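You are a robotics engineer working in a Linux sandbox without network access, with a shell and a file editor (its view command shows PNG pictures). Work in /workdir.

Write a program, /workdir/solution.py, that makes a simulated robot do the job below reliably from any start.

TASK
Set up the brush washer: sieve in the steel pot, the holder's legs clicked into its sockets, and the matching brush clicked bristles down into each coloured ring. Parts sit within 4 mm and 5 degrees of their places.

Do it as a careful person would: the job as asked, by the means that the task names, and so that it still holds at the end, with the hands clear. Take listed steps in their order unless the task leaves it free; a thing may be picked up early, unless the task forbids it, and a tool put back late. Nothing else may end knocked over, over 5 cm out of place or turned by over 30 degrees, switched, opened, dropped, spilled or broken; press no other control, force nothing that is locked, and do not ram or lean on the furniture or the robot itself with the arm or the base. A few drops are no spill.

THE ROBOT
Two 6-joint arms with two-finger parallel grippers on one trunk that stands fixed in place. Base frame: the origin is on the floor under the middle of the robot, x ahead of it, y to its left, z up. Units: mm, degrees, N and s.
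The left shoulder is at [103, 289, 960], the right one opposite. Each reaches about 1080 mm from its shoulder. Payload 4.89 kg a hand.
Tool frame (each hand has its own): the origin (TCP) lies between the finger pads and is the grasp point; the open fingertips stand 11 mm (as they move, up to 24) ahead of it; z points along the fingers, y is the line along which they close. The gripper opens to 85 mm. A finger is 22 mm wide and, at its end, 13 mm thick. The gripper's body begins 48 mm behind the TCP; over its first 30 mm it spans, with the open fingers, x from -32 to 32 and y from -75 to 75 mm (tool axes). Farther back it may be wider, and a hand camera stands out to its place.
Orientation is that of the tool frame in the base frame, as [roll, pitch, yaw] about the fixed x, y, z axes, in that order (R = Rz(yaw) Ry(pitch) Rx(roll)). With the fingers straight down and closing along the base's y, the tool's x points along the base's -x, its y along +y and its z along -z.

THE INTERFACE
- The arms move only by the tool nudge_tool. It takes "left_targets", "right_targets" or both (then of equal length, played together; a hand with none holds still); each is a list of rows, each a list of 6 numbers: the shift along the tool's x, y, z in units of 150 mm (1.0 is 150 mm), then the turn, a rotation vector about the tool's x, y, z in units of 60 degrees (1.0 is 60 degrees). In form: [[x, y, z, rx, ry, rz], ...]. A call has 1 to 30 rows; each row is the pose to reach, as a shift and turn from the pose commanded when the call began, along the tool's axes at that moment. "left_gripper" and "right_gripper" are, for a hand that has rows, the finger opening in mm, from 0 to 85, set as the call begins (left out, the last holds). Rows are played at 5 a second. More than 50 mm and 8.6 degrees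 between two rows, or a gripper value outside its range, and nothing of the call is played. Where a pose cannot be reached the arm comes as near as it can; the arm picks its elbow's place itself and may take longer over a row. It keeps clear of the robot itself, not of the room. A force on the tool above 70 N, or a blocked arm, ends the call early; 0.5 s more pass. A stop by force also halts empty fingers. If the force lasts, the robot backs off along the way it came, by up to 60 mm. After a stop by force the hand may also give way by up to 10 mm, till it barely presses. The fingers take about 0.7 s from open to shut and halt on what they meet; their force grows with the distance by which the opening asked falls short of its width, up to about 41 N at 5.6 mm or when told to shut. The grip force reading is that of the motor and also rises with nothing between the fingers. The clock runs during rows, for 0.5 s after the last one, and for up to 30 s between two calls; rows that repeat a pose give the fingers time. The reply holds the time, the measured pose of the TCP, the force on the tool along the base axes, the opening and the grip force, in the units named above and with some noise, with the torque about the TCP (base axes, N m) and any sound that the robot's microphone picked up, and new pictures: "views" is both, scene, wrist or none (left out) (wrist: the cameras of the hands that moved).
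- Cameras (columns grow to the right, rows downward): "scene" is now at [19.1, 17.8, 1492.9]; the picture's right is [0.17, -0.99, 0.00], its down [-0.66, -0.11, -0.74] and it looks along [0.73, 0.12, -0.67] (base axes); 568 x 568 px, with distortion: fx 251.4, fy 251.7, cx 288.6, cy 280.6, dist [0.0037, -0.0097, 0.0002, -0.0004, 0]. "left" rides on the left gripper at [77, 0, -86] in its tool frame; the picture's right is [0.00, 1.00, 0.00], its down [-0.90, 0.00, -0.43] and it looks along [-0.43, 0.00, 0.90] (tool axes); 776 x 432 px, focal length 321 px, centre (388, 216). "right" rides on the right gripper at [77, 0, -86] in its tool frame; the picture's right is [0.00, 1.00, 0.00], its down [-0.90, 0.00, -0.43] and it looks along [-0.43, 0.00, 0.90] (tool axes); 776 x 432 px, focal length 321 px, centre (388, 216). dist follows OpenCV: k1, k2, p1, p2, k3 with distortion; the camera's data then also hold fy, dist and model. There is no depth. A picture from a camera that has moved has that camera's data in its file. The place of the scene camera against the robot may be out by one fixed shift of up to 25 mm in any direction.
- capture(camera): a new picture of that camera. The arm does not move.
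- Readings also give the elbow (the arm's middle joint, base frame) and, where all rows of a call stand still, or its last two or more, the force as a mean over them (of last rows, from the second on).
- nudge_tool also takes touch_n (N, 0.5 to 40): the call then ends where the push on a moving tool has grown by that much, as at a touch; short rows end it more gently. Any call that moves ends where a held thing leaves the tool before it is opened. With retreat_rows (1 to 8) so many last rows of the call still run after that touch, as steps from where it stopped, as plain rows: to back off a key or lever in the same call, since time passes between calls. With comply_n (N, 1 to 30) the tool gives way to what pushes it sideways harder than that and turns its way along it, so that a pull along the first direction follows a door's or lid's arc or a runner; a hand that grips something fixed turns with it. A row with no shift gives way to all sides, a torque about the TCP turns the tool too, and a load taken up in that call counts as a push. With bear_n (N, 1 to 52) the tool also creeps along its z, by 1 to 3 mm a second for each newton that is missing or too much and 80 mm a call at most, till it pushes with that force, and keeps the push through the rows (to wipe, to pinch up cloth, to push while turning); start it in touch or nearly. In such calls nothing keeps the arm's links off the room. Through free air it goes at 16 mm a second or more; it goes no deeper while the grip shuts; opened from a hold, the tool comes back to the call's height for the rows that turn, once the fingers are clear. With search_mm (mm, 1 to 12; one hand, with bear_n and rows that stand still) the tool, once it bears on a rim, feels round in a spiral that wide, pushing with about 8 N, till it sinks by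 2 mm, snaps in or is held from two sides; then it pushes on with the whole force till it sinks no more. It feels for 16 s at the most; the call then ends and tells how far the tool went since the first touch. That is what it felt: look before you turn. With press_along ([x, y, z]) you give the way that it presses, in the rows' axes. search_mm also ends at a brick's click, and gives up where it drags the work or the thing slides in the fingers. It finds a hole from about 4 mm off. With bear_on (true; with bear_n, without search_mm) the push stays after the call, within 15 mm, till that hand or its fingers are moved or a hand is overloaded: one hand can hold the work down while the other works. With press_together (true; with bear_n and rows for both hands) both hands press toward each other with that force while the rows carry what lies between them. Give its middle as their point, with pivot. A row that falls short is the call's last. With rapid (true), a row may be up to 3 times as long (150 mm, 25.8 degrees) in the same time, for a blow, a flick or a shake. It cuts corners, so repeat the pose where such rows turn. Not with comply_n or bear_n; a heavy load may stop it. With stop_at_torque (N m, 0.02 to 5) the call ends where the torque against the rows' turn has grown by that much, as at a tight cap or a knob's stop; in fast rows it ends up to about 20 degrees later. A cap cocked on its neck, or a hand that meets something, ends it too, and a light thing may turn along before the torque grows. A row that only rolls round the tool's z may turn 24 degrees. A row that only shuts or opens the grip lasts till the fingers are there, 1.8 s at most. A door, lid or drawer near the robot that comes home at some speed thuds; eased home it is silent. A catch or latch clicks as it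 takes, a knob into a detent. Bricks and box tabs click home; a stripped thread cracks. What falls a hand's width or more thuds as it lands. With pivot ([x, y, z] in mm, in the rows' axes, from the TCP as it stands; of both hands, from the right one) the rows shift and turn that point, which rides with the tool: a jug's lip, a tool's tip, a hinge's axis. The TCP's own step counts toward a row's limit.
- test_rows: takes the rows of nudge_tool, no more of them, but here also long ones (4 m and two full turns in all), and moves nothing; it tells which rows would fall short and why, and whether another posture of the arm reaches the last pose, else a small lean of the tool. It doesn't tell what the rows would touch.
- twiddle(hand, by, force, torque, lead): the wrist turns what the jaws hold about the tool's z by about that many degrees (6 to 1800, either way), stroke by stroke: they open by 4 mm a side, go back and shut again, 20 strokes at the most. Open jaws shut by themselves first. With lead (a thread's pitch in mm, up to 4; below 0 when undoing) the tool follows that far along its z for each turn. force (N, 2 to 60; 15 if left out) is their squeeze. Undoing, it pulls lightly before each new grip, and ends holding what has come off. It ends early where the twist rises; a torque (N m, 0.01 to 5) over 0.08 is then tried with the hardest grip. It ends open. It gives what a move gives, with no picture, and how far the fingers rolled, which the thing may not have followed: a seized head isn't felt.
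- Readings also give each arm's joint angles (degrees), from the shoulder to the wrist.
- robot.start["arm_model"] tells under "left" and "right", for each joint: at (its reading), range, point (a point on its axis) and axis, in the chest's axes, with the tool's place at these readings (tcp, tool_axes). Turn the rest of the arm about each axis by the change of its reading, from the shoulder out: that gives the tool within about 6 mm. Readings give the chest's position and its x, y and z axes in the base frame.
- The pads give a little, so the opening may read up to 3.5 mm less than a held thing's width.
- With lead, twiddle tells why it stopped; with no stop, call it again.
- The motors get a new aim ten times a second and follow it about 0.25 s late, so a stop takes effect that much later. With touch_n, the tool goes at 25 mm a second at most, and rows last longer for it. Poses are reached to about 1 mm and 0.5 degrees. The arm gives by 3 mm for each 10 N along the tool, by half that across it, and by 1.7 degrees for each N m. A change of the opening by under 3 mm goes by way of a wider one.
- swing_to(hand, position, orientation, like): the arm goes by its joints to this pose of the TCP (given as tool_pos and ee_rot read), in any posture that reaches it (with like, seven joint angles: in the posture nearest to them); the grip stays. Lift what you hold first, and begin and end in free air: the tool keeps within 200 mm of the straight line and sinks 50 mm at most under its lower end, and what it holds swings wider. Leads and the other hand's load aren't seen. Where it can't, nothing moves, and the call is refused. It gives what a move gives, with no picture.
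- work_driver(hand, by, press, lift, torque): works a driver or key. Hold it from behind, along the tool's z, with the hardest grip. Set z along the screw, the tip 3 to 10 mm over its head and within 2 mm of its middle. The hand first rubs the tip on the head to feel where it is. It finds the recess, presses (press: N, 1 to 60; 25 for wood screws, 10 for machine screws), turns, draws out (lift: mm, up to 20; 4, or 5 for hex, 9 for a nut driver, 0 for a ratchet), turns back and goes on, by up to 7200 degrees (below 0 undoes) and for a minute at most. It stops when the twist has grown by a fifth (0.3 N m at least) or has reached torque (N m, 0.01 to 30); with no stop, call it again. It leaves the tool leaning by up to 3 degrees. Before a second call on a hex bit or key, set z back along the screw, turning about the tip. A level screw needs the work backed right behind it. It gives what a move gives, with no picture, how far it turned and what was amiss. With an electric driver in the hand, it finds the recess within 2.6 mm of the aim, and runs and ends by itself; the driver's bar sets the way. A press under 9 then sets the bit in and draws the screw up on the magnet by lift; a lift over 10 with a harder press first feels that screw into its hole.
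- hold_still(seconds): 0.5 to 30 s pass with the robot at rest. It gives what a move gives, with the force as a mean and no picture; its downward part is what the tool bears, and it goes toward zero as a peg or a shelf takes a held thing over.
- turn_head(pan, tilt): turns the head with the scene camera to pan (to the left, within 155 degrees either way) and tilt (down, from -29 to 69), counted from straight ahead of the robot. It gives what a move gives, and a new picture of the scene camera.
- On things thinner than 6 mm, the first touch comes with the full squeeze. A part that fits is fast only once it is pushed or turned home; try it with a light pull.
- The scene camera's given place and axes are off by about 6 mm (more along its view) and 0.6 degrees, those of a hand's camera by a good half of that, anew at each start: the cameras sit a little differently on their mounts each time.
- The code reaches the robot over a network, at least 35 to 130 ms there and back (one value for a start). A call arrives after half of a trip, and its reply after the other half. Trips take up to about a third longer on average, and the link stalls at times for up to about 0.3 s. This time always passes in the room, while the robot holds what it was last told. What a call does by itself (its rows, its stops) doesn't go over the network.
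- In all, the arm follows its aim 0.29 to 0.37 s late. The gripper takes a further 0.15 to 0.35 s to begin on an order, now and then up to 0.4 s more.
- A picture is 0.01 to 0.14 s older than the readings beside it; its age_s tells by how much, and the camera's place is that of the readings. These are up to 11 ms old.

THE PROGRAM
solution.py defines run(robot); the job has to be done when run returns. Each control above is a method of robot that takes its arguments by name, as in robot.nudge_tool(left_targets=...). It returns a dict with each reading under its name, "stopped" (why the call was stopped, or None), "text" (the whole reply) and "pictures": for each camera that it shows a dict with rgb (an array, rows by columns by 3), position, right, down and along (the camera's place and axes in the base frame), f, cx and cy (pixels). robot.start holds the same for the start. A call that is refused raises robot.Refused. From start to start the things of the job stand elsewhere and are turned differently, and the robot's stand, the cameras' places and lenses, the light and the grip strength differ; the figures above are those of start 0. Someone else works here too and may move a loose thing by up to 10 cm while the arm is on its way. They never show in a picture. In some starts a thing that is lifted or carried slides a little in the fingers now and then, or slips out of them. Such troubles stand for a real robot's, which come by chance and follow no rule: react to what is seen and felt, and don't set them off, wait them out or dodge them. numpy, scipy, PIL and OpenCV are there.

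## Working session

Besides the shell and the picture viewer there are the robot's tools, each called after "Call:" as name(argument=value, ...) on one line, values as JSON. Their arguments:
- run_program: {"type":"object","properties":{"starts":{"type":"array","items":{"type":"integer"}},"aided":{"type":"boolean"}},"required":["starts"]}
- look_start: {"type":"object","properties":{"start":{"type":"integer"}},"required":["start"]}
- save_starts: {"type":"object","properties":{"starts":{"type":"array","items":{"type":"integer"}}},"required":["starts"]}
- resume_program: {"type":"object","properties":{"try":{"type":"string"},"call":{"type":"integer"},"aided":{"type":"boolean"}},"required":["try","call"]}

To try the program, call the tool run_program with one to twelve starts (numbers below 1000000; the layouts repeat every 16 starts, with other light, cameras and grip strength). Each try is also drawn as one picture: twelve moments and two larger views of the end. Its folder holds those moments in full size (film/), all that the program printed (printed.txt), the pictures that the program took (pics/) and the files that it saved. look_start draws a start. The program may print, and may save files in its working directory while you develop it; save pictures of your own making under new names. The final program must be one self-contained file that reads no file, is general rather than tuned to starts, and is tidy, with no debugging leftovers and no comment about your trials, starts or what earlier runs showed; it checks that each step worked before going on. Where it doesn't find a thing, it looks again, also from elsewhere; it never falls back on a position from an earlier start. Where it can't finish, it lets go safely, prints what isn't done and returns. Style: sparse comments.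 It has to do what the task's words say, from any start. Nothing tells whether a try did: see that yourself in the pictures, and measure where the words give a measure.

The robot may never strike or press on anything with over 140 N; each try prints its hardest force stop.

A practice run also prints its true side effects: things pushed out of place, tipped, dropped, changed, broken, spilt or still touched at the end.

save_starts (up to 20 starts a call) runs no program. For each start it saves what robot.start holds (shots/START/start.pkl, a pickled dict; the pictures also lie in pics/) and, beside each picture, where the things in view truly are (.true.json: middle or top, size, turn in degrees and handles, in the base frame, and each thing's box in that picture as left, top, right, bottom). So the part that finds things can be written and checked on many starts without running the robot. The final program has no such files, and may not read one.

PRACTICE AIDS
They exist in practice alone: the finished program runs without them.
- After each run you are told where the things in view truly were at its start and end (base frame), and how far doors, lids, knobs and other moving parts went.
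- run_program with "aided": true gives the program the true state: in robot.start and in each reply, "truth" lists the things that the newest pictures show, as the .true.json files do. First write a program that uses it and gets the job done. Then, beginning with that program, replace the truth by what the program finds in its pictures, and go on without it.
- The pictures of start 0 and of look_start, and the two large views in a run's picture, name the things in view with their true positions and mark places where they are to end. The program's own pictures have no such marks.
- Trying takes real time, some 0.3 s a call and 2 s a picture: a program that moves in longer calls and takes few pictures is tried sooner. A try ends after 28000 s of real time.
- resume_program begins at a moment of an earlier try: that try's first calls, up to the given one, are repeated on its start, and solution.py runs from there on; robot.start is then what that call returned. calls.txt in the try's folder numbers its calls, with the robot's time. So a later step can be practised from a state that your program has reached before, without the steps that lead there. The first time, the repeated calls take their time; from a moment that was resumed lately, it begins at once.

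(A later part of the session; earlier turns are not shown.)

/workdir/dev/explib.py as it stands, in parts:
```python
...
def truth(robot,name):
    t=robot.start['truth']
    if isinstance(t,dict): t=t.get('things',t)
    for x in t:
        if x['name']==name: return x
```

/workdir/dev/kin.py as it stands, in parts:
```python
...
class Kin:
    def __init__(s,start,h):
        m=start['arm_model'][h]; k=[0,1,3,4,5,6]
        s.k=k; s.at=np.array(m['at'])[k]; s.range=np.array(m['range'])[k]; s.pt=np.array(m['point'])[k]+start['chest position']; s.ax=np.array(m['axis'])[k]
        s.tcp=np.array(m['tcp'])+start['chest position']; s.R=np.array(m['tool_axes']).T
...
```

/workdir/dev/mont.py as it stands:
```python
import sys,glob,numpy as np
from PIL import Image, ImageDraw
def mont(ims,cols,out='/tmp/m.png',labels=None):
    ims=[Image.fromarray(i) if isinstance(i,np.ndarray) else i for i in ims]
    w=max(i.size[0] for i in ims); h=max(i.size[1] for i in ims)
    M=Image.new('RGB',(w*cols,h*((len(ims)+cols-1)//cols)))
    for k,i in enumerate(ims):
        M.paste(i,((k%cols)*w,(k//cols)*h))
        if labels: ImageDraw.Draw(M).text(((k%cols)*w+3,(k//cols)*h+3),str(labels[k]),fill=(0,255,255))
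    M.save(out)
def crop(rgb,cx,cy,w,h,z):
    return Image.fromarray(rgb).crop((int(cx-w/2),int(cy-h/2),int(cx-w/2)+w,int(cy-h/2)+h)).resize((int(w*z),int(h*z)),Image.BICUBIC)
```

```bash
mkdir -p /workdir/src && cd /workdir/src && cat > a_vision.py <<'E'
"""Sets up the brush washer: sieve into the pot, holder onto the pot, a brush into each ring.

Poses are 4 x 4 matrices in the base frame; lengths are in mm and angles in degrees.
"""
from collections import namedtuple
from itertools import product

import cv2
import numpy as np
from scipy.ndimage import gaussian_filter1d
from scipy.spatial.transform import Rotation

X, Y, Z = np.eye(3)


# Geometry

def shift(offset):
    pose = np.eye(4)
    pose[:3, 3] = offset
    return pose


def turn(vector):
    pose = np.eye(4)
    pose[:3, :3] = Rotation.from_rotvec(vector, degrees=True).as_matrix()
    return pose


def twist(six):
    return shift(six[:3]) @ turn(six[3:6])


def inv(pose):
    return np.linalg.inv(pose)


def apply(pose, points):
    return np.asarray(points) @ pose[:3, :3].T + pose[:3, 3]


def place(pose):
    return pose[:3, 3].copy()


def rotvec(pose):
    return Rotation.from_matrix(pose[:3, :3]).as_rotvec(degrees=True)


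def norm(vector):
    return float(np.linalg.norm(vector))


def unit(vectors):
    return vectors / (np.linalg.norm(vectors, axis=-1, keepdims=True) + 1e-9)


def bearing(vector):
    return float(np.degrees(np.arctan2(vector[1], vector[0])))


def heading(angle):
    return turn(angle * Z)[:3, 0]


def angle_between(a, b):
    return float(np.degrees(np.arccos(np.clip(unit(a) @ unit(b), -1, 1))))


def wrap(angle, period=360):
    return (angle + period / 2) % period - period / 2


# The parts, as the edges that they show. Normals point to where the channel is higher.

Edge = namedtuple('Edge', 'channel points normals tangents')

RINGS = {'yellow': 27 * heading(60), 'green': 27 * heading(180), 'red': 27 * heading(300)}
SOCKETS = [59 * heading(a) for a in (0, 120, 240)]


def circle(channel, radius, outward, count, centre=(0, 0, 0)):
    a = np.linspace(0, 2 * np.pi, count, endpoint=False)
    radial = np.stack([np.cos(a), np.sin(a), 0 * a], 1)
    return Edge(channel, centre + radius * radial, outward * radial, np.cross(Z, radial))


def joined(edges):
    return Edge(edges[0].channel, *(np.vstack(field) for field in list(zip(*edges))[1:]))


def pot_edges(eye):
    """Origin in the middle of the rim, x toward a socket."""
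    return [circle('grey', 50.5, 1, 72), circle('grey', 52.3, -1, 72),
            joined([circle('grey', 3.7, 1, 16, s) for s in SOCKETS]),
            joined([circle('grey', 6.8, -1, 16, s) for s in SOCKETS])]


def sieve_edges(eye):
    """Origin in the middle of the disc's upper face."""
    rows = (14, 22.8, 31.5, 40.3)
    return [circle('blue', 46.8, -1, 120)] + [
        joined([circle('blue', r + side * 2.1, side, int(1.3 * r)) for r in rows]) for side in (-1, 1)]


def holder_edges(eye):
    """Origin in the middle of the plate's upper face, x toward a leg."""
    rim = circle('grey', 43.4, 1, 48)
    rim.points[np.sum(rim.normals * (eye - rim.points), 1) > 0, 2] = -12
    return [circle(colour, 12.05, -1, 40, centre) for colour, centre in RINGS.items()] + [rim]


BRUSH_PROFILE = np.array([(-132, 2.7), (-122, 3.05), (-102, 4.05), (-82, 5.0), (-66, 5.8), (-55, 6.2),
                          (-30, 6.4), (-3, 6.2), (1, 4.55), (28, 4.55)]).T


def brush_edges(colour):
    """Origin on the axis at the shoulder that seats in the ring, x toward the bristles."""
    def edges(eye):
        side = unit(np.cross(X, eye))
        s = np.r_[np.arange(-130, -4, 3.), np.arange(4, 28, 3.)]
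        radius = np.interp(s, *BRUSH_PROFILE)[:, None]
        rows = np.ones((len(s), 1))
        flanks = joined([Edge(colour, s[:, None] * X + k * radius * side, -k * side * rows, X * rows)
                         for k in (-1, 1)])
        across = np.linspace(-.5, .5, 6)[:, None]
        rows = np.ones_like(across)
        ends = joined([Edge(colour, at * X + r * across * side, -np.sign(at) * X * rows, side * rows)
                       for at, r in ((29, 4.5), (-134, 2.5))])
        return [flanks, ends]
    return edges


# Vision

CHANNELS = {
    'grey': lambda r, g, b: (r + g + b) / 3,
    'blue': lambda r, g, b: b,
    'red': lambda r, g, b: r - np.maximum(g, b),
    'green': lambda r, g, b: g - np.maximum(r, b),
    'yellow': lambda r, g, b: np.minimum(r, g) - b,
}


class View:
    """A picture of a hand camera. `mount` is the arm's correction of that camera's place."""

    def __init__(self, picture, tool, opening, mount):
        axes = np.stack([picture[k] for k in ('right', 'down', 'along')], 1)
        self.given = shift(picture['position'])
        self.given[:3, :3] = Rotation.from_matrix(axes).as_matrix()
        self.f, self.centre = picture['f'], np.array([picture['cx'], picture['cy']])
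        self.logs = cv2.split(np.log(np.asarray(picture['rgb'], np.float32) + 12))
        self.tool, self.opening, self.mount = tool, opening, mount

    def camera(self):
        return self.given @ twist(self.mount)

    def eye(self, pose):
        return place(inv(pose) @ self.camera())

    def project(self, pose, points):
        seen = apply(inv(self.camera()) @ pose, points)
        return seen[..., :2] / np.maximum(seen[..., 2:], 1) * self.f + self.centre

    def visible(self, pose, points):
        """Which points lie in the picture and not behind the hand's own fingers."""
        pixels = self.project(pose, points)
        free = np.all((pixels > 4) & (pixels < np.array(self.logs[0].shape[::-1]) - 5), -1)
        eye = self.eye(self.tool)
        rays = apply(inv(self.tool) @ pose, points) - eye
        tip = 26 - 13 * (self.opening / 85) ** 2
        for face in (13, 0, -13):
            t = (face - eye[0]) / np.minimum(rays[..., 0], -1e-6)
            beside = np.abs(eye[1] + t * rays[..., 1]) - self.opening / 2
            back = tip - eye[2] - t * rays[..., 2]
            free &= ~((t < 1) & (back > 0) & (beside > -2) & (beside < 16 + .8 * back))
        return free

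    def sample(self, channel, pixels, blur=.6):
        image = cv2.GaussianBlur(CHANNELS[channel](*self.logs), (0, 0), blur)
        return cv2.remap(image, pixels.astype(np.float32), None, cv2.INTER_LINEAR,
                         borderMode=cv2.BORDER_REPLICATE)


def search(view, shape, pose, span, angles, cell=1.5, count=1):
    """The best matches of a shape within the x-y plane of `pose`, up to `span` away from it."""
    edges = shape(50 * Z + view.eye(pose) * Z)
    half = int(max(np.abs(np.linalg.norm(e.points, axis=1)).max() for e in edges) / cell) + 2
    steps = int(span / cell)
    axis = np.arange(-steps - half, steps + half + 1) * cell
    grid = np.stack([*np.meshgrid(axis, axis), np.zeros((len(axis), len(axis)))], -1)
    pixels, visible = view.project(pose, grid), view.visible(pose, grid)
    blur = max(.6, .4 * cell * view.f / norm(view.eye(pose)))
    slopes = {}
    for channel in {e.channel for e in edges}:
        slope = np.stack(np.gradient(view.sample(channel, pixels, blur), cell)[::-1], -1)
        slope *= visible[..., None] / (np.linalg.norm(slope, axis=-1, keepdims=True) + .05)
        slopes[channel] = cv2.GaussianBlur(slope, (0, 0), .6)
    best = np.full((2 * steps + 1,) * 2, -1.)
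    best_angle = np.zeros_like(best)
    for angle in angles:
        spin = turn(angle * Z)
        kernels = {c: np.zeros((2 * half + 1, 2 * half + 1, 2), np.float32) for c in slopes}
        for e in edges:
            column, row = np.rint(apply(spin, e.points)[:, :2] / cell + half).astype(int).T
            np.add.at(kernels[e.channel], (row, column), apply(spin, e.normals)[:, :2])
        score = sum(cv2.matchTemplate(slopes[c], kernels[c], cv2.TM_CCORR) for c in slopes)
        score /= sum(len(e.points) for e in edges)
        best_angle[score > best] = angle
        best = np.maximum(best, score)
    matches = []
    for _ in range(count):
        row, column = np.unravel_index(best.argmax(), best.shape)
        offset = [(column - steps) * cell, (row - steps) * cell, 0]
        matches.append((float(best[row, column]), pose @ shift(offset) @ turn(best_angle[row, column] * Z)))
        cv2.circle(best, (int(column), int(row)), int(25 / cell), -1, -1)
    return matches


def trace(view, pose, edge, reach):
    """Follows each point's normal in the picture to the nearest strong edge."""
    pixels = view.project(pose, edge.points)
    normals = unit(view.project(pose, edge.points + edge.tangents) - pixels)[:, ::-1] * (1, -1)
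    normals *= np.sign(np.sum(normals * (view.project(pose, edge.points + edge.normals) - pixels), 1))[:, None]
    t = np.arange(-reach - 2, reach + 2.01, .25)
    profile = view.sample(edge.channel, pixels[:, None] + t[:, None] * normals[:, None])
    slope = 4 * gaussian_filter1d(profile, 2, axis=1, order=1)
    peak = (slope >= np.roll(slope, 1, 1)) & (slope > np.roll(slope, -1, 1)) & (np.abs(t) <= reach)
    merit = peak * np.sqrt(np.maximum(slope, 0)) * np.exp(-.5 * (t / reach) ** 2)
    k = merit.argmax(1)
    strength = np.where(merit.max(1) > 0, slope[np.arange(len(k)), k], 0)
    visible = view.visible(pose, edge.points)
    return pixels + t[k, None] * normals, normals, visible * np.clip(strength / .04 - .5, 0, 1), visible


def fit(views, shape, pose, sigma, reaches=(5, 3, 2, 2), mounts=()):
    """Refines a pose, and the given camera mounts, on the edges in the views.

    `sigma` says how far the pose may move along and about its own axes. Returns the pose and, for
    each view and edge, the share of the visible points that the picture bears out.
    """
    pairs = [(view, edge) for view in views for edge in shape(view.eye(pose))]
    tail = 6 + 6 * len(mounts)
    sigma = np.r_[sigma, [3, 3, 3, .35, .35, .35] * len(mounts), [.15] * len(pairs)]
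    state = np.concatenate([np.zeros(6), *mounts, np.zeros(len(pairs))])

    def misses(state):
        for i, mount in enumerate(mounts):
            mount[:] = state[6 + 6 * i:12 + 6 * i]
        moved = pose @ twist(state)
        return np.concatenate([np.sum((view.project(moved, edge.points) - hit[0]) * hit[1], 1) + bias
                               for (view, edge), hit, bias in zip(pairs, hits, state[tail:])])

    for reach in reaches:
        hits = [trace(view, pose @ twist(state), edge, reach) for view, edge in pairs]
        weight = np.concatenate([hit[2] for hit in hits])
        group = np.concatenate([[i] * len(hit[2]) for i, hit in enumerate(hits)])
        nudged = [misses(state + .01 * d) for d in np.eye(len(state))[:tail]]
        jacobian = np.c_[(np.array(nudged) - misses(state)).T / .01, np.eye(len(pairs))[group]]
        for scale in np.array([.5, .35, .25, .25]) * reach:
            miss = misses(state)
            weighted = jacobian.T * (weight / (1 + (miss / scale) ** 2) ** 2)
            state -= np.linalg.solve(weighted @ jacobian + np.diag(sigma ** -2.),
                                     weighted @ miss + state / sigma ** 2)
    good = weight * (np.abs(misses(state)) < 1.1)
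    support = [good[group == i].sum() / max(hit[3].sum(), .4 * len(hit[3])) for i, hit in enumerate(hits)]
    return pose @ twist(state), np.reshape(support, (len(views), -1))
E
cd ../dev && cat > ol.py <<'E'
import sys,pickle,time,numpy as np,cv2
sys.path.insert(0,'/workdir/src')
from a_vision import *
from mont import mont
np.set_printoptions(precision=2,suppress=True,linewidth=200)
def load(s,run='005'):
    L=pickle.load(open(f'/workdir/runs/{run}_start{s}/log.pkl','rb')); out=[]; TR={}; st={}; M={'left':np.zeros(6),'right':np.zeros(6)}
    for t,r in L:
        for x in r.get('truth') or []: TR[x['name']]=x
        for h in M:
            if h+'_tool_pos' in r:
                T=shift(r[h+'_tool_pos']); T[:3,:3]=Rotation.from_euler('xyz',r[h+'_ee_rot'],degrees=True).as_matrix(); st[h]=(T,r[h+'_grip_width'])
        for h,p in r['pictures'].items():
            if h in M:
                v=View(p,*st[h],M[h]); v.rgb=p['rgb']; v.truth=dict(TR); v.tag=t; v.hand=h; v.tools={k:x[0] for k,x in st.items()}; out.append(v)
    return out,M
def tpose(v,n):
    if n=='pot': t=v.truth['steel pot']; return shift(np.array(t['centre'])-7*heading(t['yaw']+90)+[0,0,40])@turn((t['yaw']+90)*Z)
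    if n=='holder': t=v.truth['brush holder']; return shift(np.array(t['centre'])-8*heading(t['yaw']+90)+[0,0,23.3])@turn((t['yaw']+90)*Z)
    if n=='sieve': t=v.truth['round sieve']; return shift(np.array(t['centre'])+[0,0,-31])
    t=v.truth[n+' bristle brush']; a=t['yaw']-90
    if np.sin(np.radians(a))<0: a+=180
    return shift(np.array(t['centre'])+24*heading(a))@turn(a*Z)
SH={'pot':pot_edges,'sieve':sieve_edges,'holder':holder_edges,**{c:brush_edges(c) for c in RINGS}}
def draw(v,shape,pose,z=3,size=(260,220)):
    E=shape(v.eye(pose)); P=np.vstack([v.project(pose,e.points) for e in E]); vis=np.concatenate([v.visible(pose,e.points) for e in E])
    c=(P.min(0)+P.max(0))/2; o=(c-np.array(size)/2).astype(int)
    im=cv2.warpAffine(v.rgb,np.array([[z,0,-z*o[0]],[0,z,-z*o[1]]],float),(int(size[0]*z),int(size[1]*z)),flags=cv2.INTER_CUBIC)
    for p,k in zip(P,vis): cv2.circle(im,tuple(np.rint((p-o)*z).astype(int).tolist()),1,(0,255,255) if k else (255,0,255),-1)
    return im
def err(p,t,per=360): return np.r_[place(p)-place(t),wrap(bearing(p[:3,0])-bearing(t[:3,0]),per)]
E
cat > t1.py <<'E'
from ol import *
H={'pot':80,'sieve':14,'holder':68,'red':18,'green':18,'yellow':18}
A={'pot':range(0,120,15),'sieve':[0],'holder':range(0,360,6)}
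for s in range(12):
    V,M=load(s)
    for n in H:
        v=[v for v in V if v.tag==('surveyR' if n in RINGS else 'surveyL')][0]; t0=time.time()
        m=search(v,SH[n],shift([800,v.tool[1,3],800+H[n]]),330,A.get(n,range(0,360,3)),count=2)
        print(s,n,np.array([x[0] for x in m]),err(m[0][1],tpose(v,n),120 if n=='pot' else 360),round(time.time()-t0,1),end=' | ' if n not in('holder','yellow') else '\n')
E
python t1.py
```

```text
0 pot [0.22 0.11] [ 3.5 -6.   0.   0. ] 0.8 | 0 sieve [0.38 0.09] [ 2.  -5.5  0.   0. ] 0.2 | 0 holder [0.49 0.23] [ 1.79 -5.19  0.7  -2.  ] 10.0
0 red [0.6 0.6] [  -6.67 -104.34    0.   -179.  ] 6.2 | 0 green [0.57 0.57] [  -6.67 -103.84    0.   -179.  ] 6.2 | 0 yellow [0.54 0.54] [  -7.17 -103.34    0.   -179.  ] 6.1
1 pot [0.15 0.11] [  7.2   -1.81   0.   -34.  ] 0.8 | 1 sieve [0.45 0.12] [ 5.5 -0.4  0.   0. ] 0.2 | 1 holder [0.41 0.23] [ 6.71 -1.21  0.7  -2.  ] 9.8
1 red [0.63 0.59] [-0.51  0.43  0.    0.  ] 5.5 | 1 green [0.54 0.52] [-0.01  1.43  0.    0.  ] 5.4 | 1 yellow [0.62 0.59] [-2.01  1.93  0.    0.  ] 4.9
2 pot [0.2 0.1] [ 5.47  3.01  0.   10.  ] 0.7 | 2 sieve [0.46 0.11] [4.5 2.9 0.  0. ] 0.2 | 2 holder [0.51 0.27] [ 4.38  0.76  0.7  -1.  ] 8.6
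2 red [0.63 0.61] [ -14.09 -103.51    0.   -178.  ] 4.0 | 2 green [0.61 0.6 ] [ -12.59 -104.01    0.   -178.  ] 4.2 | 2 yellow [0.62 0.62] [-11.09   0.99   0.     2.  ] 4.4
3 pot [0.19 0.1 ] [  0.07  -4.69   0.   -26.  ] 0.6 | 3 sieve [0.45 0.1 ] [ 0.  -4.9  0.   0. ] 0.2 | 3 holder [0.58 0.29] [-3.03 -3.6   0.7  -1.  ] 7.9
3 red [0.59 0.58] [ -13.75 -103.9     0.    180.  ] 4.2 | 3 green [0.6  0.56] [ 0.25 -4.9   0.    0.  ] 4.6 | 3 yellow [0.64 0.63] [ -14.25 -106.9     0.    180.  ] 4.3
4 pot [0.18 0.1 ] [-0.46  1.73  0.   36.  ] 0.5 | 4 sieve [0.46 0.09] [1. 0. 0. 0.] 0.1 | 4 holder [0.55 0.29] [-0.03 -1.3   0.7   0.  ] 7.9
4 red [0.61 0.6 ] [-4.25 -1.    0.   -0.  ] 5.5 | 4 green [0.58 0.57] [-3.75 -1.    0.   -0.  ] 4.5 | 4 yellow [0.59 0.55] [  10.75 -104.      0.    180.  ] 4.5
5 pot [0.31 0.13] [-2.  1.  0.  0.] 0.5 | 5 sieve [0.45 0.09] [-1.  2.  0.  0.] 0.1 | 5 holder [0.51 0.27] [0.05 1.15 0.7  0.  ] 7.9
5 red [0.56 0.56] [  16.17 -102.54    0.    179.  ] 4.4 | 5 green [0.54 0.52] [ 0.17  0.46  0.   -1.  ] 4.3 | 5 yellow [0.52 0.49] [-3.83  0.46  0.   -1.  ] 5.1
6 pot [0.26 0.12] [-1.  5.  0.  0.] 0.5 | 6 sieve [0.42 0.09] [2.5 2.5 0.  0. ] 0.1 | 6 holder [0.44 0.25] [ 1.64 -1.    0.7   1.  ] 7.8
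6 red [0.6 0.6] [2.74 2.83 0.   0.  ] 4.3 | 6 green [0.62 0.62] [3.24 2.83 0.   0.  ] 4.8 | 6 yellow [0.53 0.52] [1.24 1.33 0.   0.  ] 4.5
7 pot [0.32 0.13] [-2.24 -5.11  0.    0.  ] 0.6 | 7 sieve [0.43 0.1 ] [-3.  -4.3  0.   0. ] 0.1 | 7 holder [0.49 0.23] [-5.   -6.08  0.7  -2.  ] 7.7
7 red [0.56 0.49] [  21.62 -101.37    0.    179.  ] 5.3 | 7 green [0.51 0.48] [  24.12 -100.37    0.   -178.  ] 4.7 | 7 yellow [0.58 0.53] [-10.88   1.13   0.    -1.  ] 4.5
8 pot [0.18 0.1 ] [ 3.45  5.15  0.   38.  ] 0.5 | 8 sieve [0.5  0.11] [2.  6.8 0.  0. ] 0.1 | 8 holder [0.48 0.25] [-2.    6.42  0.7  -1.  ] 8.3
8 red [0.55 0.5 ] [   9.67 -103.64    0.   -178.  ] 4.2 | 8 green [0.53 0.5 ] [   8.17 -103.14    0.   -178.  ] 4.2 | 8 yellow [0.53 0.5 ] [ 0.17  3.36  0.   -1.  ] 4.1
9 pot [0.12 0.1 ] [  4.41  -6.49   0.   -38.  ] 0.5 | 9 sieve [0.45 0.12] [ 4.5 -3.2  0.   0. ] 0.1 | 9 holder [0.49 0.23] [ 4.03 -2.48  0.7  -3.  ] 7.2
9 red [0.67 0.64] [ -16.84 -108.07    0.   -178.  ] 4.1 | 9 green [0.65 0.6 ] [ -15.34 -109.57    0.   -178.  ] 4.3 | 9 yellow [0.59 0.59] [-8.34 -2.57  0.    2.  ] 4.5
10 pot [0.15 0.11] [-4.44 -0.44  0.   22.  ] 0.5 | 10 sieve [0.45 0.13] [-4.5 -3.2  0.   0. ] 0.1 | 10 holder [0.51 0.3 ] [-6.24 -7.14  0.7  -2.  ] 7.8
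10 red [0.56 0.53] [-5.11 -0.12  0.    0.  ] 4.3 | 10 green [0.64 0.53] [-5.11  0.88  0.    0.  ] 4.3 | 10 yellow [0.59 0.57] [ -67.61  -85.12    0.   -177.  ] 4.2
11 pot [0.17 0.09] [  3.41   2.6    0.   -34.  ] 0.5 | 11 sieve [0.44 0.1 ] [2.  1.4 0.  0. ] 0.1 | 11 holder [0.48 0.21] [ 0.72 -1.6   0.7  -2.  ] 7.3
11 red [0.54 0.53] [  37.88  -98.89    0.   -179.  ] 4.3 | 11 green [0.64 0.62] [-3.12 -3.89  0.    1.  ] 4.5 | 11 yellow [0.41 0.4 ] [-15.62   6.11   0.     1.  ] 4.6
```

```bash
cd /workdir/src && python - <<'E'
s=open('a_vision.py').read()
a=s.index('def search('); b=s.index('def trace(')
s=s[:a]+'''def search(view, shape, pose, span, angles, count=1, cell=1.5):
    """The best matches of a shape within the x-y plane of `pose`, up to `span` away from it."""
    edges = shape(view.eye(pose) * Z)
    size = fft.next_fast_len(int(2 * (span + max(norm(p) for e in edges for p in e.points)) / cell))
    axis = (np.arange(size) - size // 2) * cell
    grid = np.stack([*np.meshgrid(axis, axis), np.zeros((size, size))], -1)
    pixels, visible = view.project(pose, grid), view.visible(pose, grid)
    blur = max(.6, .4 * cell * view.f / norm(view.eye(pose)))
    spectra = {}
    for channel in sorted({e.channel for e in edges}):
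        dy, dx = np.gradient(view.sample(channel, pixels, blur), cell)
        slope = (dx + 1j * dy) * visible / (np.hypot(dx, dy) + .05)
        spectra[channel] = fft.fft2(gaussian_filter(slope, .6).astype(np.complex64))
    best, best_angle = np.zeros((2, size, size))
    for angle in angles:
        spin = turn(angle * Z)
        kernels = {channel: np.zeros((size, size), np.complex64) for channel in spectra}
        for e in edges:
            column, row = np.rint(apply(spin, e.points)[:, :2] / cell).astype(int).T
            np.add.at(kernels[e.channel], (row, column), apply(spin, e.normals) @ (1, 1j, 0))
        score = fft.ifft2(sum(spectra[c] * fft.fft2(kernels[c]).conj() for c in spectra)).real
        best_angle[score > best] = angle
        best = np.maximum(best, score)
    best[np.abs(grid).max(-1) > span] = -1
    matches = []
    for _ in range(count):
        peak = np.unravel_index(best.argmax(), best.shape)
        matches.append(pose @ shift(grid[peak]) @ turn(best_angle[peak] * Z))
        search.scores.append(best[peak]/sum(len(e.points) for e in edges))
        best[np.linalg.norm(grid - grid[peak], axis=-1) < 20] = -1
    return matches
search.scores=[]


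'''+s[b:]
s=s.replace("from scipy.ndimage import gaussian_filter1d","from scipy import fft\nfrom scipy.ndimage import gaussian_filter, gaussian_filter1d")
s=s.replace("circle('grey', 52.3, -1, 72),\n","circle('grey', 52.3, -1, 72), circle('yellow', 52.3, 1, 72),\n")
open('a_vision.py','w').write(s)
E
cd ../dev && cat > t1.py <<'E'
from ol import *
H={'pot':80,'sieve':14,'holder':68,'red':18,'green':18,'yellow':18}
A={'pot':range(0,120,10),'sieve':[0],'holder':range(0,360,6)}
for n in H:
  for s in range(12):
    V,M=load(s)
    v=[v for v in V if v.tag==('surveyR' if n in RINGS else 'surveyL')][0]; t0=time.time(); search.scores.clear()
    m=search(v,SH[n],shift([800,v.tool[1,3],800+H[n]]),330,A.get(n,range(0,360,3)),count=3); t1=time.time()
    F=[fit([v],SH[n],p,[6,6,3,.3,.3,8]) for p in m]; k=np.argmax([f[1].mean() for f in F])
    print(s,n,np.array(search.scores),np.array([f[1].mean() for f in F]),F[k][1][0],err(F[k][0],tpose(v,n),120 if n=='pot' else 360),round(t1-t0,1),round(time.time()-t1,1))
E
python t1.py
```

```text
0 pot [0.23 0.08 0.07] [0.58 0.32 0.14] [0.55 0.42 0.48 0.91 0.52] [ 2.2  -5.65 -0.15 -0.02] 0.5 0.4
1 pot [0.17 0.08 0.07] [0.53 0.24 0.28] [1.   0.66 0.66 0.24 0.07] [  6.18  -1.02   1.61 -33.14] 0.4 0.2
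2 pot [0.23 0.09 0.08] [0.54 0.27 0.23] [0.97 0.73 0.81 0.15 0.06] [ 5.58  3.18  0.23 21.93] 0.4 0.2
3 pot [0.22 0.08 0.08] [0.54 0.24 0.13] [1.   0.67 0.65 0.3  0.11] [ -1.37  -3.4    1.56 -14.52] 0.5 0.3
4 pot [0.24 0.08 0.08] [0.5  0.23 0.28] [0.99 0.63 0.61 0.12 0.18] [ 1.44 -0.21 -2.38 35.01] 0.4 0.3
5 pot [0.33 0.1  0.09] [0.82 0.32 0.23] [0.99 0.79 0.7  0.7  0.91] [-0.86  0.26 -1.19  0.11] 0.4 0.2
6 pot [0.27 0.1  0.09] [0.7  0.21 0.27] [0.75 0.61 0.69 0.75 0.72] [ 0.86  3.79 -1.96 -0.75] 0.5 0.4
7 pot [0.21 0.08 0.08] [0.44 0.27 0.18] [0.85 0.51 0.61 0.15 0.06] [ -3.9   -4.33   1.05 -54.48] 0.5 0.4
8 pot [0.22 0.1  0.08] [0.56 0.23 0.22] [1.   0.64 0.76 0.19 0.19] [  2.06   5.53   0.23 -53.52] 0.5 0.3
9 pot [0.15 0.08 0.08] [0.8  0.19 0.22] [1.   0.54 0.83 0.83 0.82] [ 0.26 -4.2   5.62 -0.29] 0.5 0.2
10 pot [0.2  0.09 0.08] [0.74 0.25 0.22] [1.   0.6  0.63 0.6  0.85] [-2.22 -2.06 -3.81 -0.07] 0.4 0.3
11 pot [0.22 0.09 0.08] [0.51 0.19 0.27] [0.99 0.57 0.7  0.24 0.03] [  3.45   2.64   0.12 -14.51] 0.4 0.3
0 sieve [0.38 0.09 0.08] [0.77 0.24 0.3 ] [0.99 0.65 0.68] [ 0.44 -6.15  2.26 -0.01] 0.2 0.1
1 sieve [0.45 0.12 0.11] [0.79 0.33 0.32] [0.97 0.71 0.67] [ 4.06 -0.23  2.76 -0.01] 0.1 0.1
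2 sieve [0.46 0.11 0.09] [0.8  0.25 0.22] [0.97 0.69 0.72] [4.81 2.97 0.36 0.  ] 0.2 0.2
3 sieve [0.45 0.1  0.1 ] [0.77 0.23 0.25] [0.95 0.68 0.68] [-1.61 -4.56  1.99 -0.01] 0.1 0.1
4 sieve [0.46 0.09 0.09] [0.82 0.3  0.22] [0.97 0.8  0.68] [ 0.01  0.13  0.3  -0.  ] 0.1 0.2
5 sieve [0.45 0.09 0.09] [0.76 0.24 0.24] [0.95 0.68 0.66] [-0.76  1.48  0.45 -0.  ] 0.2 0.1
6 sieve [0.42 0.09 0.09] [0.76 0.31 0.26] [0.95 0.67 0.67] [ 2.62  3.01 -0.71  0.  ] 0.1 0.1
7 sieve [0.43 0.1  0.1 ] [0.77 0.24 0.22] [0.97 0.71 0.64] [-4.61 -4.65  1.35 -0.  ] 0.1 0.1
8 sieve [0.5  0.11 0.1 ] [0.87 0.23 0.34] [0.99 0.87 0.75] [ 0.45  6.98  1.48 -0.01] 0.1 0.1
9 sieve [0.45 0.12 0.11] [0.85 0.36 0.37] [0.94 0.82 0.78] [ 1.25 -4.21  3.79 -0.01] 0.1 0.1
10 sieve [0.45 0.13 0.11] [0.78 0.33 0.3 ] [0.95 0.67 0.72] [-3.58 -2.59 -2.69  0.01] 0.2 0.1
11 sieve [0.44 0.1  0.09] [0.78 0.27 0.27] [1.   0.65 0.69] [ 1.6   1.73  1.03 -0.01] 0.1 0.1
0 holder [0.49 0.23 0.23] [0.92 0.29 0.34] [0.93 0.81 1.   0.94] [ 3.02 -3.48 -0.48  0.17] 1.8 0.2
1 holder [0.41 0.23 0.21] [0.78 0.35 0.28] [0.78 0.68 0.72 0.94] [ 6.87 -1.34  0.23  1.83] 1.9 0.2
2 holder [0.51 0.27 0.24] [0.89 0.29 0.37] [0.85 0.85 1.   0.88] [ 6.37  1.05 -0.44  2.44] 1.7 0.2
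3 holder [0.58 0.29 0.26] [0.81 0.27 0.29] [0.8  0.55 0.9  0.98] [-3.16 -3.81 -0.21  1.04] 1.9 0.2
4 holder [0.55 0.29 0.24] [0.95 0.38 0.44] [0.95 1.   1.   0.85] [-0.21 -1.23  0.23 -0.41] 1.7 0.3
5 holder [0.51 0.27 0.24] [0.88 0.4  0.35] [0.82 0.74 1.   0.94] [ 0.47  1.62  0.83 -0.49] 1.8 0.2
6 holder [0.44 0.25 0.22] [0.81 0.42 0.38] [0.53 1.   0.82 0.9 ] [ 2.84 -0.07 -0.12 -1.12] 1.7 0.2
7 holder [0.49 0.23 0.22] [0.91 0.25 0.35] [0.93 0.82 1.   0.9 ] [-2.4  -4.75 -0.55 -0.42] 1.7 0.2
8 holder [0.48 0.25 0.24] [0.87 0.45 0.4 ] [0.53 1.   1.   0.95] [-2.79  6.41  0.91  1.16] 2.1 0.2
9 holder [0.49 0.23 0.22] [0.98 0.34 0.37] [0.93 1.   1.   1.  ] [ 1.95 -4.37  2.49 -0.38] 1.9 0.3
10 holder [0.51 0.3  0.24] [0.96 0.43 0.33] [1.   1.   0.9  0.96] [-3.33 -4.6  -2.4  -0.14] 1.8 0.2
11 holder [0.48 0.22 0.21] [0.85 0.23 0.19] [0.7  1.   0.78 0.91] [ 2.13 -0.13 -0.08 -0.32] 2.5 0.3
0 red [0.6  0.6  0.49] [0.88 0.96 0.55] [0.91 1.  ] [-0.54  1.08  1.06  0.27] 2.4 0.1
1 red [0.63 0.59 0.49] [0.99 0.87 0.37] [0.99 1.  ] [ 0.5   0.91 -0.74  0.87] 2.4 0.1
2 red [0.63 0.61 0.52] [0.93 0.99 0.46] [0.98 1.  ] [-5.61  1.15  0.21  0.28] 2.7 0.1
3 red [0.59 0.58 0.52] [0.8  0.99 0.35] [1.   0.97] [ 2.24 -0.68 -0.06  0.03] 2.5 0.1
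4 red [0.61 0.6  0.49] [0.98 0.89 0.4 ] [0.97 1.  ] [-4.77  0.72 -0.07  0.17] 2.3 0.1
5 red [0.56 0.56 0.44] [0.9  0.97 0.4 ] [0.94 1.  ] [-0.13  0.9  -1.13  0.01] 2.2 0.1
6 red [0.6  0.6  0.48] [0.93 0.91 0.39] [0.85 1.  ] [ 3.11  1.78  2.81 -0.41] 2.8 0.1
7 red [0.56 0.49 0.43] [0.99 0.96 0.41] [0.98 1.  ] [  21.72 -101.03    1.03 -179.43] 2.3 0.1
8 red [0.55 0.5  0.45] [0.89 0.99 0.59] [0.98 1.  ] [-2.08  1.94  2.19  0.94] 2.7 0.1
9 red [0.67 0.64 0.53] [0.97 0.96 0.48] [0.93 1.  ] [ -16.05 -107.8    -1.21 -177.87] 2.6 0.1
10 red [0.56 0.53 0.46] [0.94 0.83 0.42] [0.87 1.  ] [-6.38  1.07  2.09  0.54] 2.6 0.1
11 red [0.54 0.53 0.45] [0.66 0.72 0.42] [0.93 0.5 ] [-3.42 -3.94  0.32  0.36] 2.7 0.1
0 green [0.57 0.57 0.48] [0.87 0.99 0.43] [0.98 1.  ] [-0.97  0.72  3.25  0.03] 2.4 0.1
1 green [0.54 0.52 0.44] [1.   0.88 0.53] [1. 1.] [-0.03  1.39  0.8   0.48] 2.5 0.1
2 green [0.61 0.6  0.52] [0.87 1.   0.47] [1. 1.] [-5.29  0.85  0.77  0.3 ] 2.4 0.1
3 green [0.6  0.56 0.54] [0.73 0.62 0.42] [0.97 0.5 ] [-0.41 -5.06  1.09 -0.06] 2.3 0.1
4 green [0.58 0.57 0.49] [0.99 0.89 0.41] [0.99 1.  ] [-4.44  0.27  0.26  0.  ] 2.3 0.1
5 green [0.54 0.52 0.44] [1.   0.88 0.52] [1. 1.] [-0.11  1.17 -0.03 -0.48] 2.3 0.1
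6 green [0.62 0.62 0.53] [1.   0.88 0.43] [1. 1.] [ 2.57  1.92  2.7  -0.44] 2.5 0.1
7 green [0.51 0.48 0.46] [0.93 0.99 0.41] [0.99 1.  ] [-6.32  0.5   1.69 -0.62] 2.4 0.1
8 green [0.53 0.5  0.46] [0.82 1.   0.3 ] [1. 1.] [-1.92  2.19  2.82  0.51] 2.2 0.1
9 green [0.65 0.6  0.51] [0.85 1.   0.38] [1. 1.] [-1.75 -4.47  0.12  0.31] 2.3 0.1
10 green [0.64 0.53 0.53] [0.73 0.4  0.59] [0.96 0.5 ] [-6.15  0.48  1.28  0.48] 2.5 0.1
11 green [0.64 0.62 0.53] [0.74 0.56 0.45] [0.98 0.5 ] [-1.81 -3.45  0.4  -0.06] 2.3 0.1
0 yellow [0.54 0.54 0.47] [0.77 0.77 0.34] [0.72 0.82] [  -4.9  -104.42    1.17 -177.83] 2.2 0.1
1 yellow [0.62 0.59 0.49] [0.93 0.94 0.48] [0.93 0.96] [ -10.04 -104.26    0.76 -177.58] 2.1 0.1
2 yellow [0.62 0.62 0.54] [0.97 0.93 0.5 ] [0.93 1.  ] [-7.07  0.54 -1.87  0.92] 2.3 0.1
3 yellow [0.64 0.63 0.52] [0.91 0.81 0.49] [0.9  0.92] [ -13.13 -106.28    0.81 -179.09] 2.3 0.1
4 yellow [0.59 0.55 0.46] [0.94 0.94 0.4 ] [0.87 1.  ] [  11.46 -103.87   -0.38 -178.9 ] 2.2 0.1
5 yellow [0.52 0.49 0.47] [0.84 0.96 0.55] [0.93 1.  ] [  17.74 -104.05   -0.19 -178.58] 2.3 0.1
6 yellow [0.53 0.52 0.46] [0.66 0.61 0.25] [0.57 0.76] [ 2.45  1.5   1.23 -0.89] 2.2 0.1
7 yellow [0.58 0.53 0.52] [0.85 0.9  0.49] [0.9  0.91] [  20.27 -102.38    2.17 -178.54] 2.2 0.1
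8 yellow [0.53 0.5  0.45] [0.8  0.93 0.38] [0.89 0.98] [   9.15 -102.52    1.91 -177.45] 2.1 0.1
9 yellow [0.59 0.59 0.5 ] [0.78 0.83 0.24] [0.79 0.87] [ -16.07 -108.53   -1.33 -177.55] 2.1 0.1
10 yellow [0.59 0.57 0.5 ] [0.85 0.85 0.34] [0.7 1. ] [ -66.27  -84.31   -0.46 -177.6 ] 2.2 0.1
11 yellow [0.41 0.4  0.37] [0.22 0.22 0.84] [0.8  0.87] [  37.95 -101.09   -0.35 -177.82] 2.4 0.1
```

```bash
cd /workdir/src && python - <<'E'
s=open('a_vision.py').read()
s=s.replace("good = weight * (np.abs(misses(state)) < 1.1)","good = weight * np.exp(-misses(state) ** 2)")
open('a_vision.py','w').write(s)
E
cd ../dev && cat > t2.py <<'E'
from ol import *
ims=[]
for s in range(12):
    V,M=load(s); D={v.tag:v for v in V[::-1]}
    vs=[D[t] for t in('surveyL','cal0','cal1','cal2')]; t0=time.time()
    p=shift([*place(tpose(vs[0],'holder'))[:2],868])
    P=[search(v,holder_edges,p,30,range(0,360,4))[0] for v in vs]
    p,sup=fit(vs,holder_edges,P[1],[6,6,4,.1,.1,5],(12,8,5,3,2,2),[M['left']])
    print(s,'cal',M['left'],'holder',err(p,tpose(vs[0],'holder')),round(p[2,3],1),sup.mean(1),round(time.time()-t0,1))
    z=p[2,3]-68
    o=[]
    for n,tag,h in (('pot','pot',80),('sieve','s_above',14),('holder','h_above',68),('pot','s_done',80),('sieve','s_done',18),('holder','h_done',123),('holder','watch',123)):
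        if tag not in D: continue
        v=D[tag]; t=tpose(v,n)
        q=search(v,SH[n],shift([*place(t)[:2],z+h]),30,{'pot':range(0,120,3),'sieve':[0],'holder':range(0,360,4)}[n],cell=1)[0]
        q,sup=fit([v],SH[n],q,[4,4,.5,.1,.1,4]); print('   ',n,tag,err(q,t,120)[:4 if n!='sieve' else 3],sup[0])
        if s in(1,7): ims.append(draw(v,SH[n],q,2.2))
mont(ims,4)
E
python t2.py
```

```text
0 cal [ 2.59  0.51 -1.43  0.18  0.32 -0.01] holder [0.66 1.4  1.82 0.22] 869.1 [0.65 0.58 0.7  0.52] 0.9
    pot pot [ 1.28  0.09  1.37 -0.17] [0.85 0.66 0.56 0.61 0.86]
    sieve s_above [ 0.51 -0.03  1.67] [0.93 0.29 0.32]
    holder h_above [0.67 1.4  1.99 0.74] [0.44 0.65 0.83 0.6 ]
    pot s_done [ 1.22 -0.02  1.28 -0.2 ] [0.88 0.71 0.53 0.58 0.83]
    sieve s_done [0.83 0.14 1.26] [0.64 0.36 0.42]
    holder h_done [-0.23  1.52  0.99  1.24] [0.33 0.49 0.57 0.43]
    holder watch [-2.02  1.25  0.8  -0.73] [0.56 0.63 0.6  0.51]
1 cal [-0.48 -1.54 -1.42  0.32  0.18 -0.22] holder [ 0.57 -0.87 -0.82  1.46] 866.5 [0.66 0.62 0.63 0.71] 0.8
    pot pot [ 1.12  1.22 -0.43  0.63] [0.94 0.81 0.77 0.57 0.84]
    sieve s_above [ 0.68  0.22 -0.73] [0.86 0.27 0.33]
    holder h_above [ 0.24 -0.96 -0.88  1.31] [0.81 0.51 0.36 0.78]
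    pot s_done [ 0.89  1.32 -0.65  0.63] [0.95 0.82 0.76 0.51 0.85]
    sieve s_done [ 0.73  0.71 -1.34] [0.69 0.35 0.42]
    holder h_done [ 0.54 -0.6  -1.83  1.02] [0.8  0.53 0.36 0.61]
    holder watch [ 1.34 -0.89 -1.85 -2.5 ] [0.73 0.4  0.58 0.52]
2 cal [-2.56 -2.24 -1.64  0.28  0.05  0.1 ] holder [ 0.74 -1.55 -0.59  1.29] 866.7 [0.72 0.62 0.65 0.67] 0.9
    pot pot [ 0.77 -0.1  -2.12 -0.5 ] [0.94 0.79 0.77 0.53 0.77]
    sieve s_above [ 0.18  0.05 -1.53] [0.93 0.33 0.3 ]
3 cal [ 2.74  3.56 -0.06  0.12  0.3   0.12] holder [-1.77  0.94  2.95  1.18] 870.3 [0.67 0.64 0.58 0.68] 1.2
    pot pot [0.51 0.92 2.24 0.44] [0.95 0.79 0.73 0.61 0.8 ]
    sieve s_above [ 0.64 -0.17  2.41] [0.93 0.35 0.3 ]
    holder h_above [-1.59  0.81  2.94  0.75] [0.58 0.68 0.67 0.61]
    pot s_done [0.45 0.84 2.04 0.49] [0.93 0.85 0.75 0.53 0.82]
    sieve s_done [0.35 0.5  2.1 ] [0.71 0.43 0.37]
    holder h_done [-0.67  1.04  1.82  0.65] [0.65 0.51 0.73 0.5 ]
    holder watch [-0.65  1.86  1.86  0.91] [0.76 0.56 0.68 0.68]
4 cal [ 1.    0.61 -0.04  0.12 -0.1   0.03] holder [-0.97 -1.25  0.23  0.34] 867.5 [0.75 0.68 0.68 0.7 ] 0.8
    pot pot [ 1.2   0.45 -0.57  0.01] [0.94 0.64 0.59 0.63 0.72]
    sieve s_above [ 0.4   0.   -0.44] [0.92 0.36 0.32]
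    holder h_above [-1.09 -1.36  0.16  0.31] [0.7  0.73 0.64 0.77]
    pot s_done [ 0.68  0.36 -0.67  0.15] [0.93 0.68 0.62 0.62 0.79]
    sieve s_done [ 0.22 -0.26 -0.51] [0.71 0.45 0.38]
    holder h_done [-0.46 -1.61 -0.89  0.58] [0.71 0.79 0.68 0.5 ]
    holder watch [ 0.18 -0.5  -0.79 -0.89] [0.73 0.68 0.88 0.65]
5 cal [ 0.19  1.12  1.07  0.01 -0.11 -0.03] holder [ 1.08  0.6   1.64 -0.83] 868.9 [0.72 0.7  0.68 0.72] 0.8
    pot pot [ 0.51 -0.03  0.55  0.12] [0.95 0.68 0.58 0.65 0.83]
    sieve s_above [0.79 0.1  0.87] [0.94 0.37 0.37]
6 cal [-4.32 -0.09 -2.28  0.31  0.27 -0.1 ] holder [ 0.04 -1.68 -1.61 -0.23] 865.7 [0.65 0.5  0.59 0.54] 0.8
    pot pot [ 0.57  0.33 -3.48 -0.28] [0.92 0.68 0.69 0.49 0.79]
    sieve s_above [ 0.29  0.85 -2.58] [0.84 0.33 0.29]
    holder h_above [ 0.23 -1.51 -1.66 -0.77] [0.53 0.64 0.66 0.4 ]
    pot s_done [ 0.36  0.26 -3.37 -0.3 ] [0.9  0.68 0.67 0.5  0.8 ]
    sieve s_done [-0.12  0.6  -2.71] [0.65 0.4  0.39]
    holder h_done [-20.73 -26.51  52.39  50.86] [0.   0.04 0.08 0.06]
    holder watch [ 14.75   5.23  52.35 -36.46] [0.07 0.29 0.17 0.23]
7 cal [ 1.01  0.66  1.59 -0.2   0.4   0.34] holder [ 0.83 -0.27  0.98 -0.75] 868.3 [0.76 0.53 0.54 0.73] 0.8
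    pot pot [ 0.14  0.54  1.12 -0.19] [0.93 0.75 0.53 0.46 0.72]
    sieve s_above [-1.04  0.15  0.86] [0.8  0.21 0.35]
    holder h_above [ 0.89 -0.38  0.88 -0.53] [0.48 0.35 0.54 0.84]
    pot s_done [ 0.01  0.74  1.14 -0.18] [0.93 0.72 0.52 0.53 0.71]
    sieve s_done [-0.19  0.1   0.41] [0.69 0.33 0.43]
    holder h_done [ 0.62  0.97  0.16 -0.91] [0.4  0.44 0.57 0.48]
    holder watch [-0.28  1.5  -0.15 -1.38] [0.49 0.61 0.55 0.53]
8 cal [-1.46  1.56  0.68  0.   -0.45 -0.05] holder [-1.32  0.98  1.43  0.28] 868.7 [0.76 0.66 0.69 0.73] 0.8
    pot pot [0.46 0.13 0.29 0.08] [0.95 0.7  0.54 0.68 0.88]
    sieve s_above [-0.09  0.92  0.68] [0.94 0.47 0.43]
9 cal [ 2.35 -0.96  3.11  0.12  0.34 -0.1 ] holder [-0.21 -0.79  1.54  0.29] 868.8 [0.84 0.6  0.65 0.7 ] 1.0
    pot pot [ 1.44  0.4   0.82 -0.12] [0.9  0.75 0.8  0.67 0.86]
    sieve s_above [0.62 0.66 0.84] [0.94 0.36 0.39]
    holder h_above [-0.07 -0.76  1.52  0.63] [0.75 0.6  0.5  0.82]
    pot s_done [ 1.34  0.29  0.82 -0.13] [0.89 0.74 0.8  0.63 0.88]
    sieve s_done [ 0.59 -0.4   0.75] [0.71 0.45 0.44]
    holder h_done [-0.53 -0.62 -0.21  1.16] [0.77 0.65 0.54 0.65]
    holder watch [-0.05 -1.59 -0.45  2.52] [0.68 0.55 0.53 0.61]
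10 cal [ 3.85  2.36 -1.12 -0.1  -0.1   0.07] holder [-0.36 -0.77 -0.91  0.  ] 866.4 [0.83 0.64 0.68 0.77] 0.9
    pot pot [ 0.73  0.43 -1.44 -0.03] [0.94 0.81 0.7  0.65 0.77]
    sieve s_above [-0.23  0.51 -1.41] [0.93 0.31 0.36]
11 cal [-2.78 -1.26 -2.79 -0.03  0.15  0.03] holder [-0.08 -1.39  1.11 -0.19] 868.4 [0.68 0.56 0.56 0.58] 0.9
    pot pot [ 1.21 -0.2  -0.28 -0.09] [0.94 0.73 0.77 0.52 0.8 ]
    sieve s_above [ 0.51 -0.13  0.43] [0.92 0.35 0.35]
    holder h_above [-0.15 -1.37  1.04  0.64] [0.46 0.56 0.48 0.58]
    pot s_done [ 1.2  -0.26 -0.14 -0.03] [0.93 0.73 0.76 0.56 0.86]
    sieve s_done [ 0.7  -0.08  0.19] [0.64 0.42 0.38]
    holder h_done [ 0.05 -0.93  0.49 -0.24] [0.68 0.65 0.66 0.23]
    holder watch [ 0.11 -0.68  0.02 -0.54] [0.75 0.54 0.71 0.58]
```

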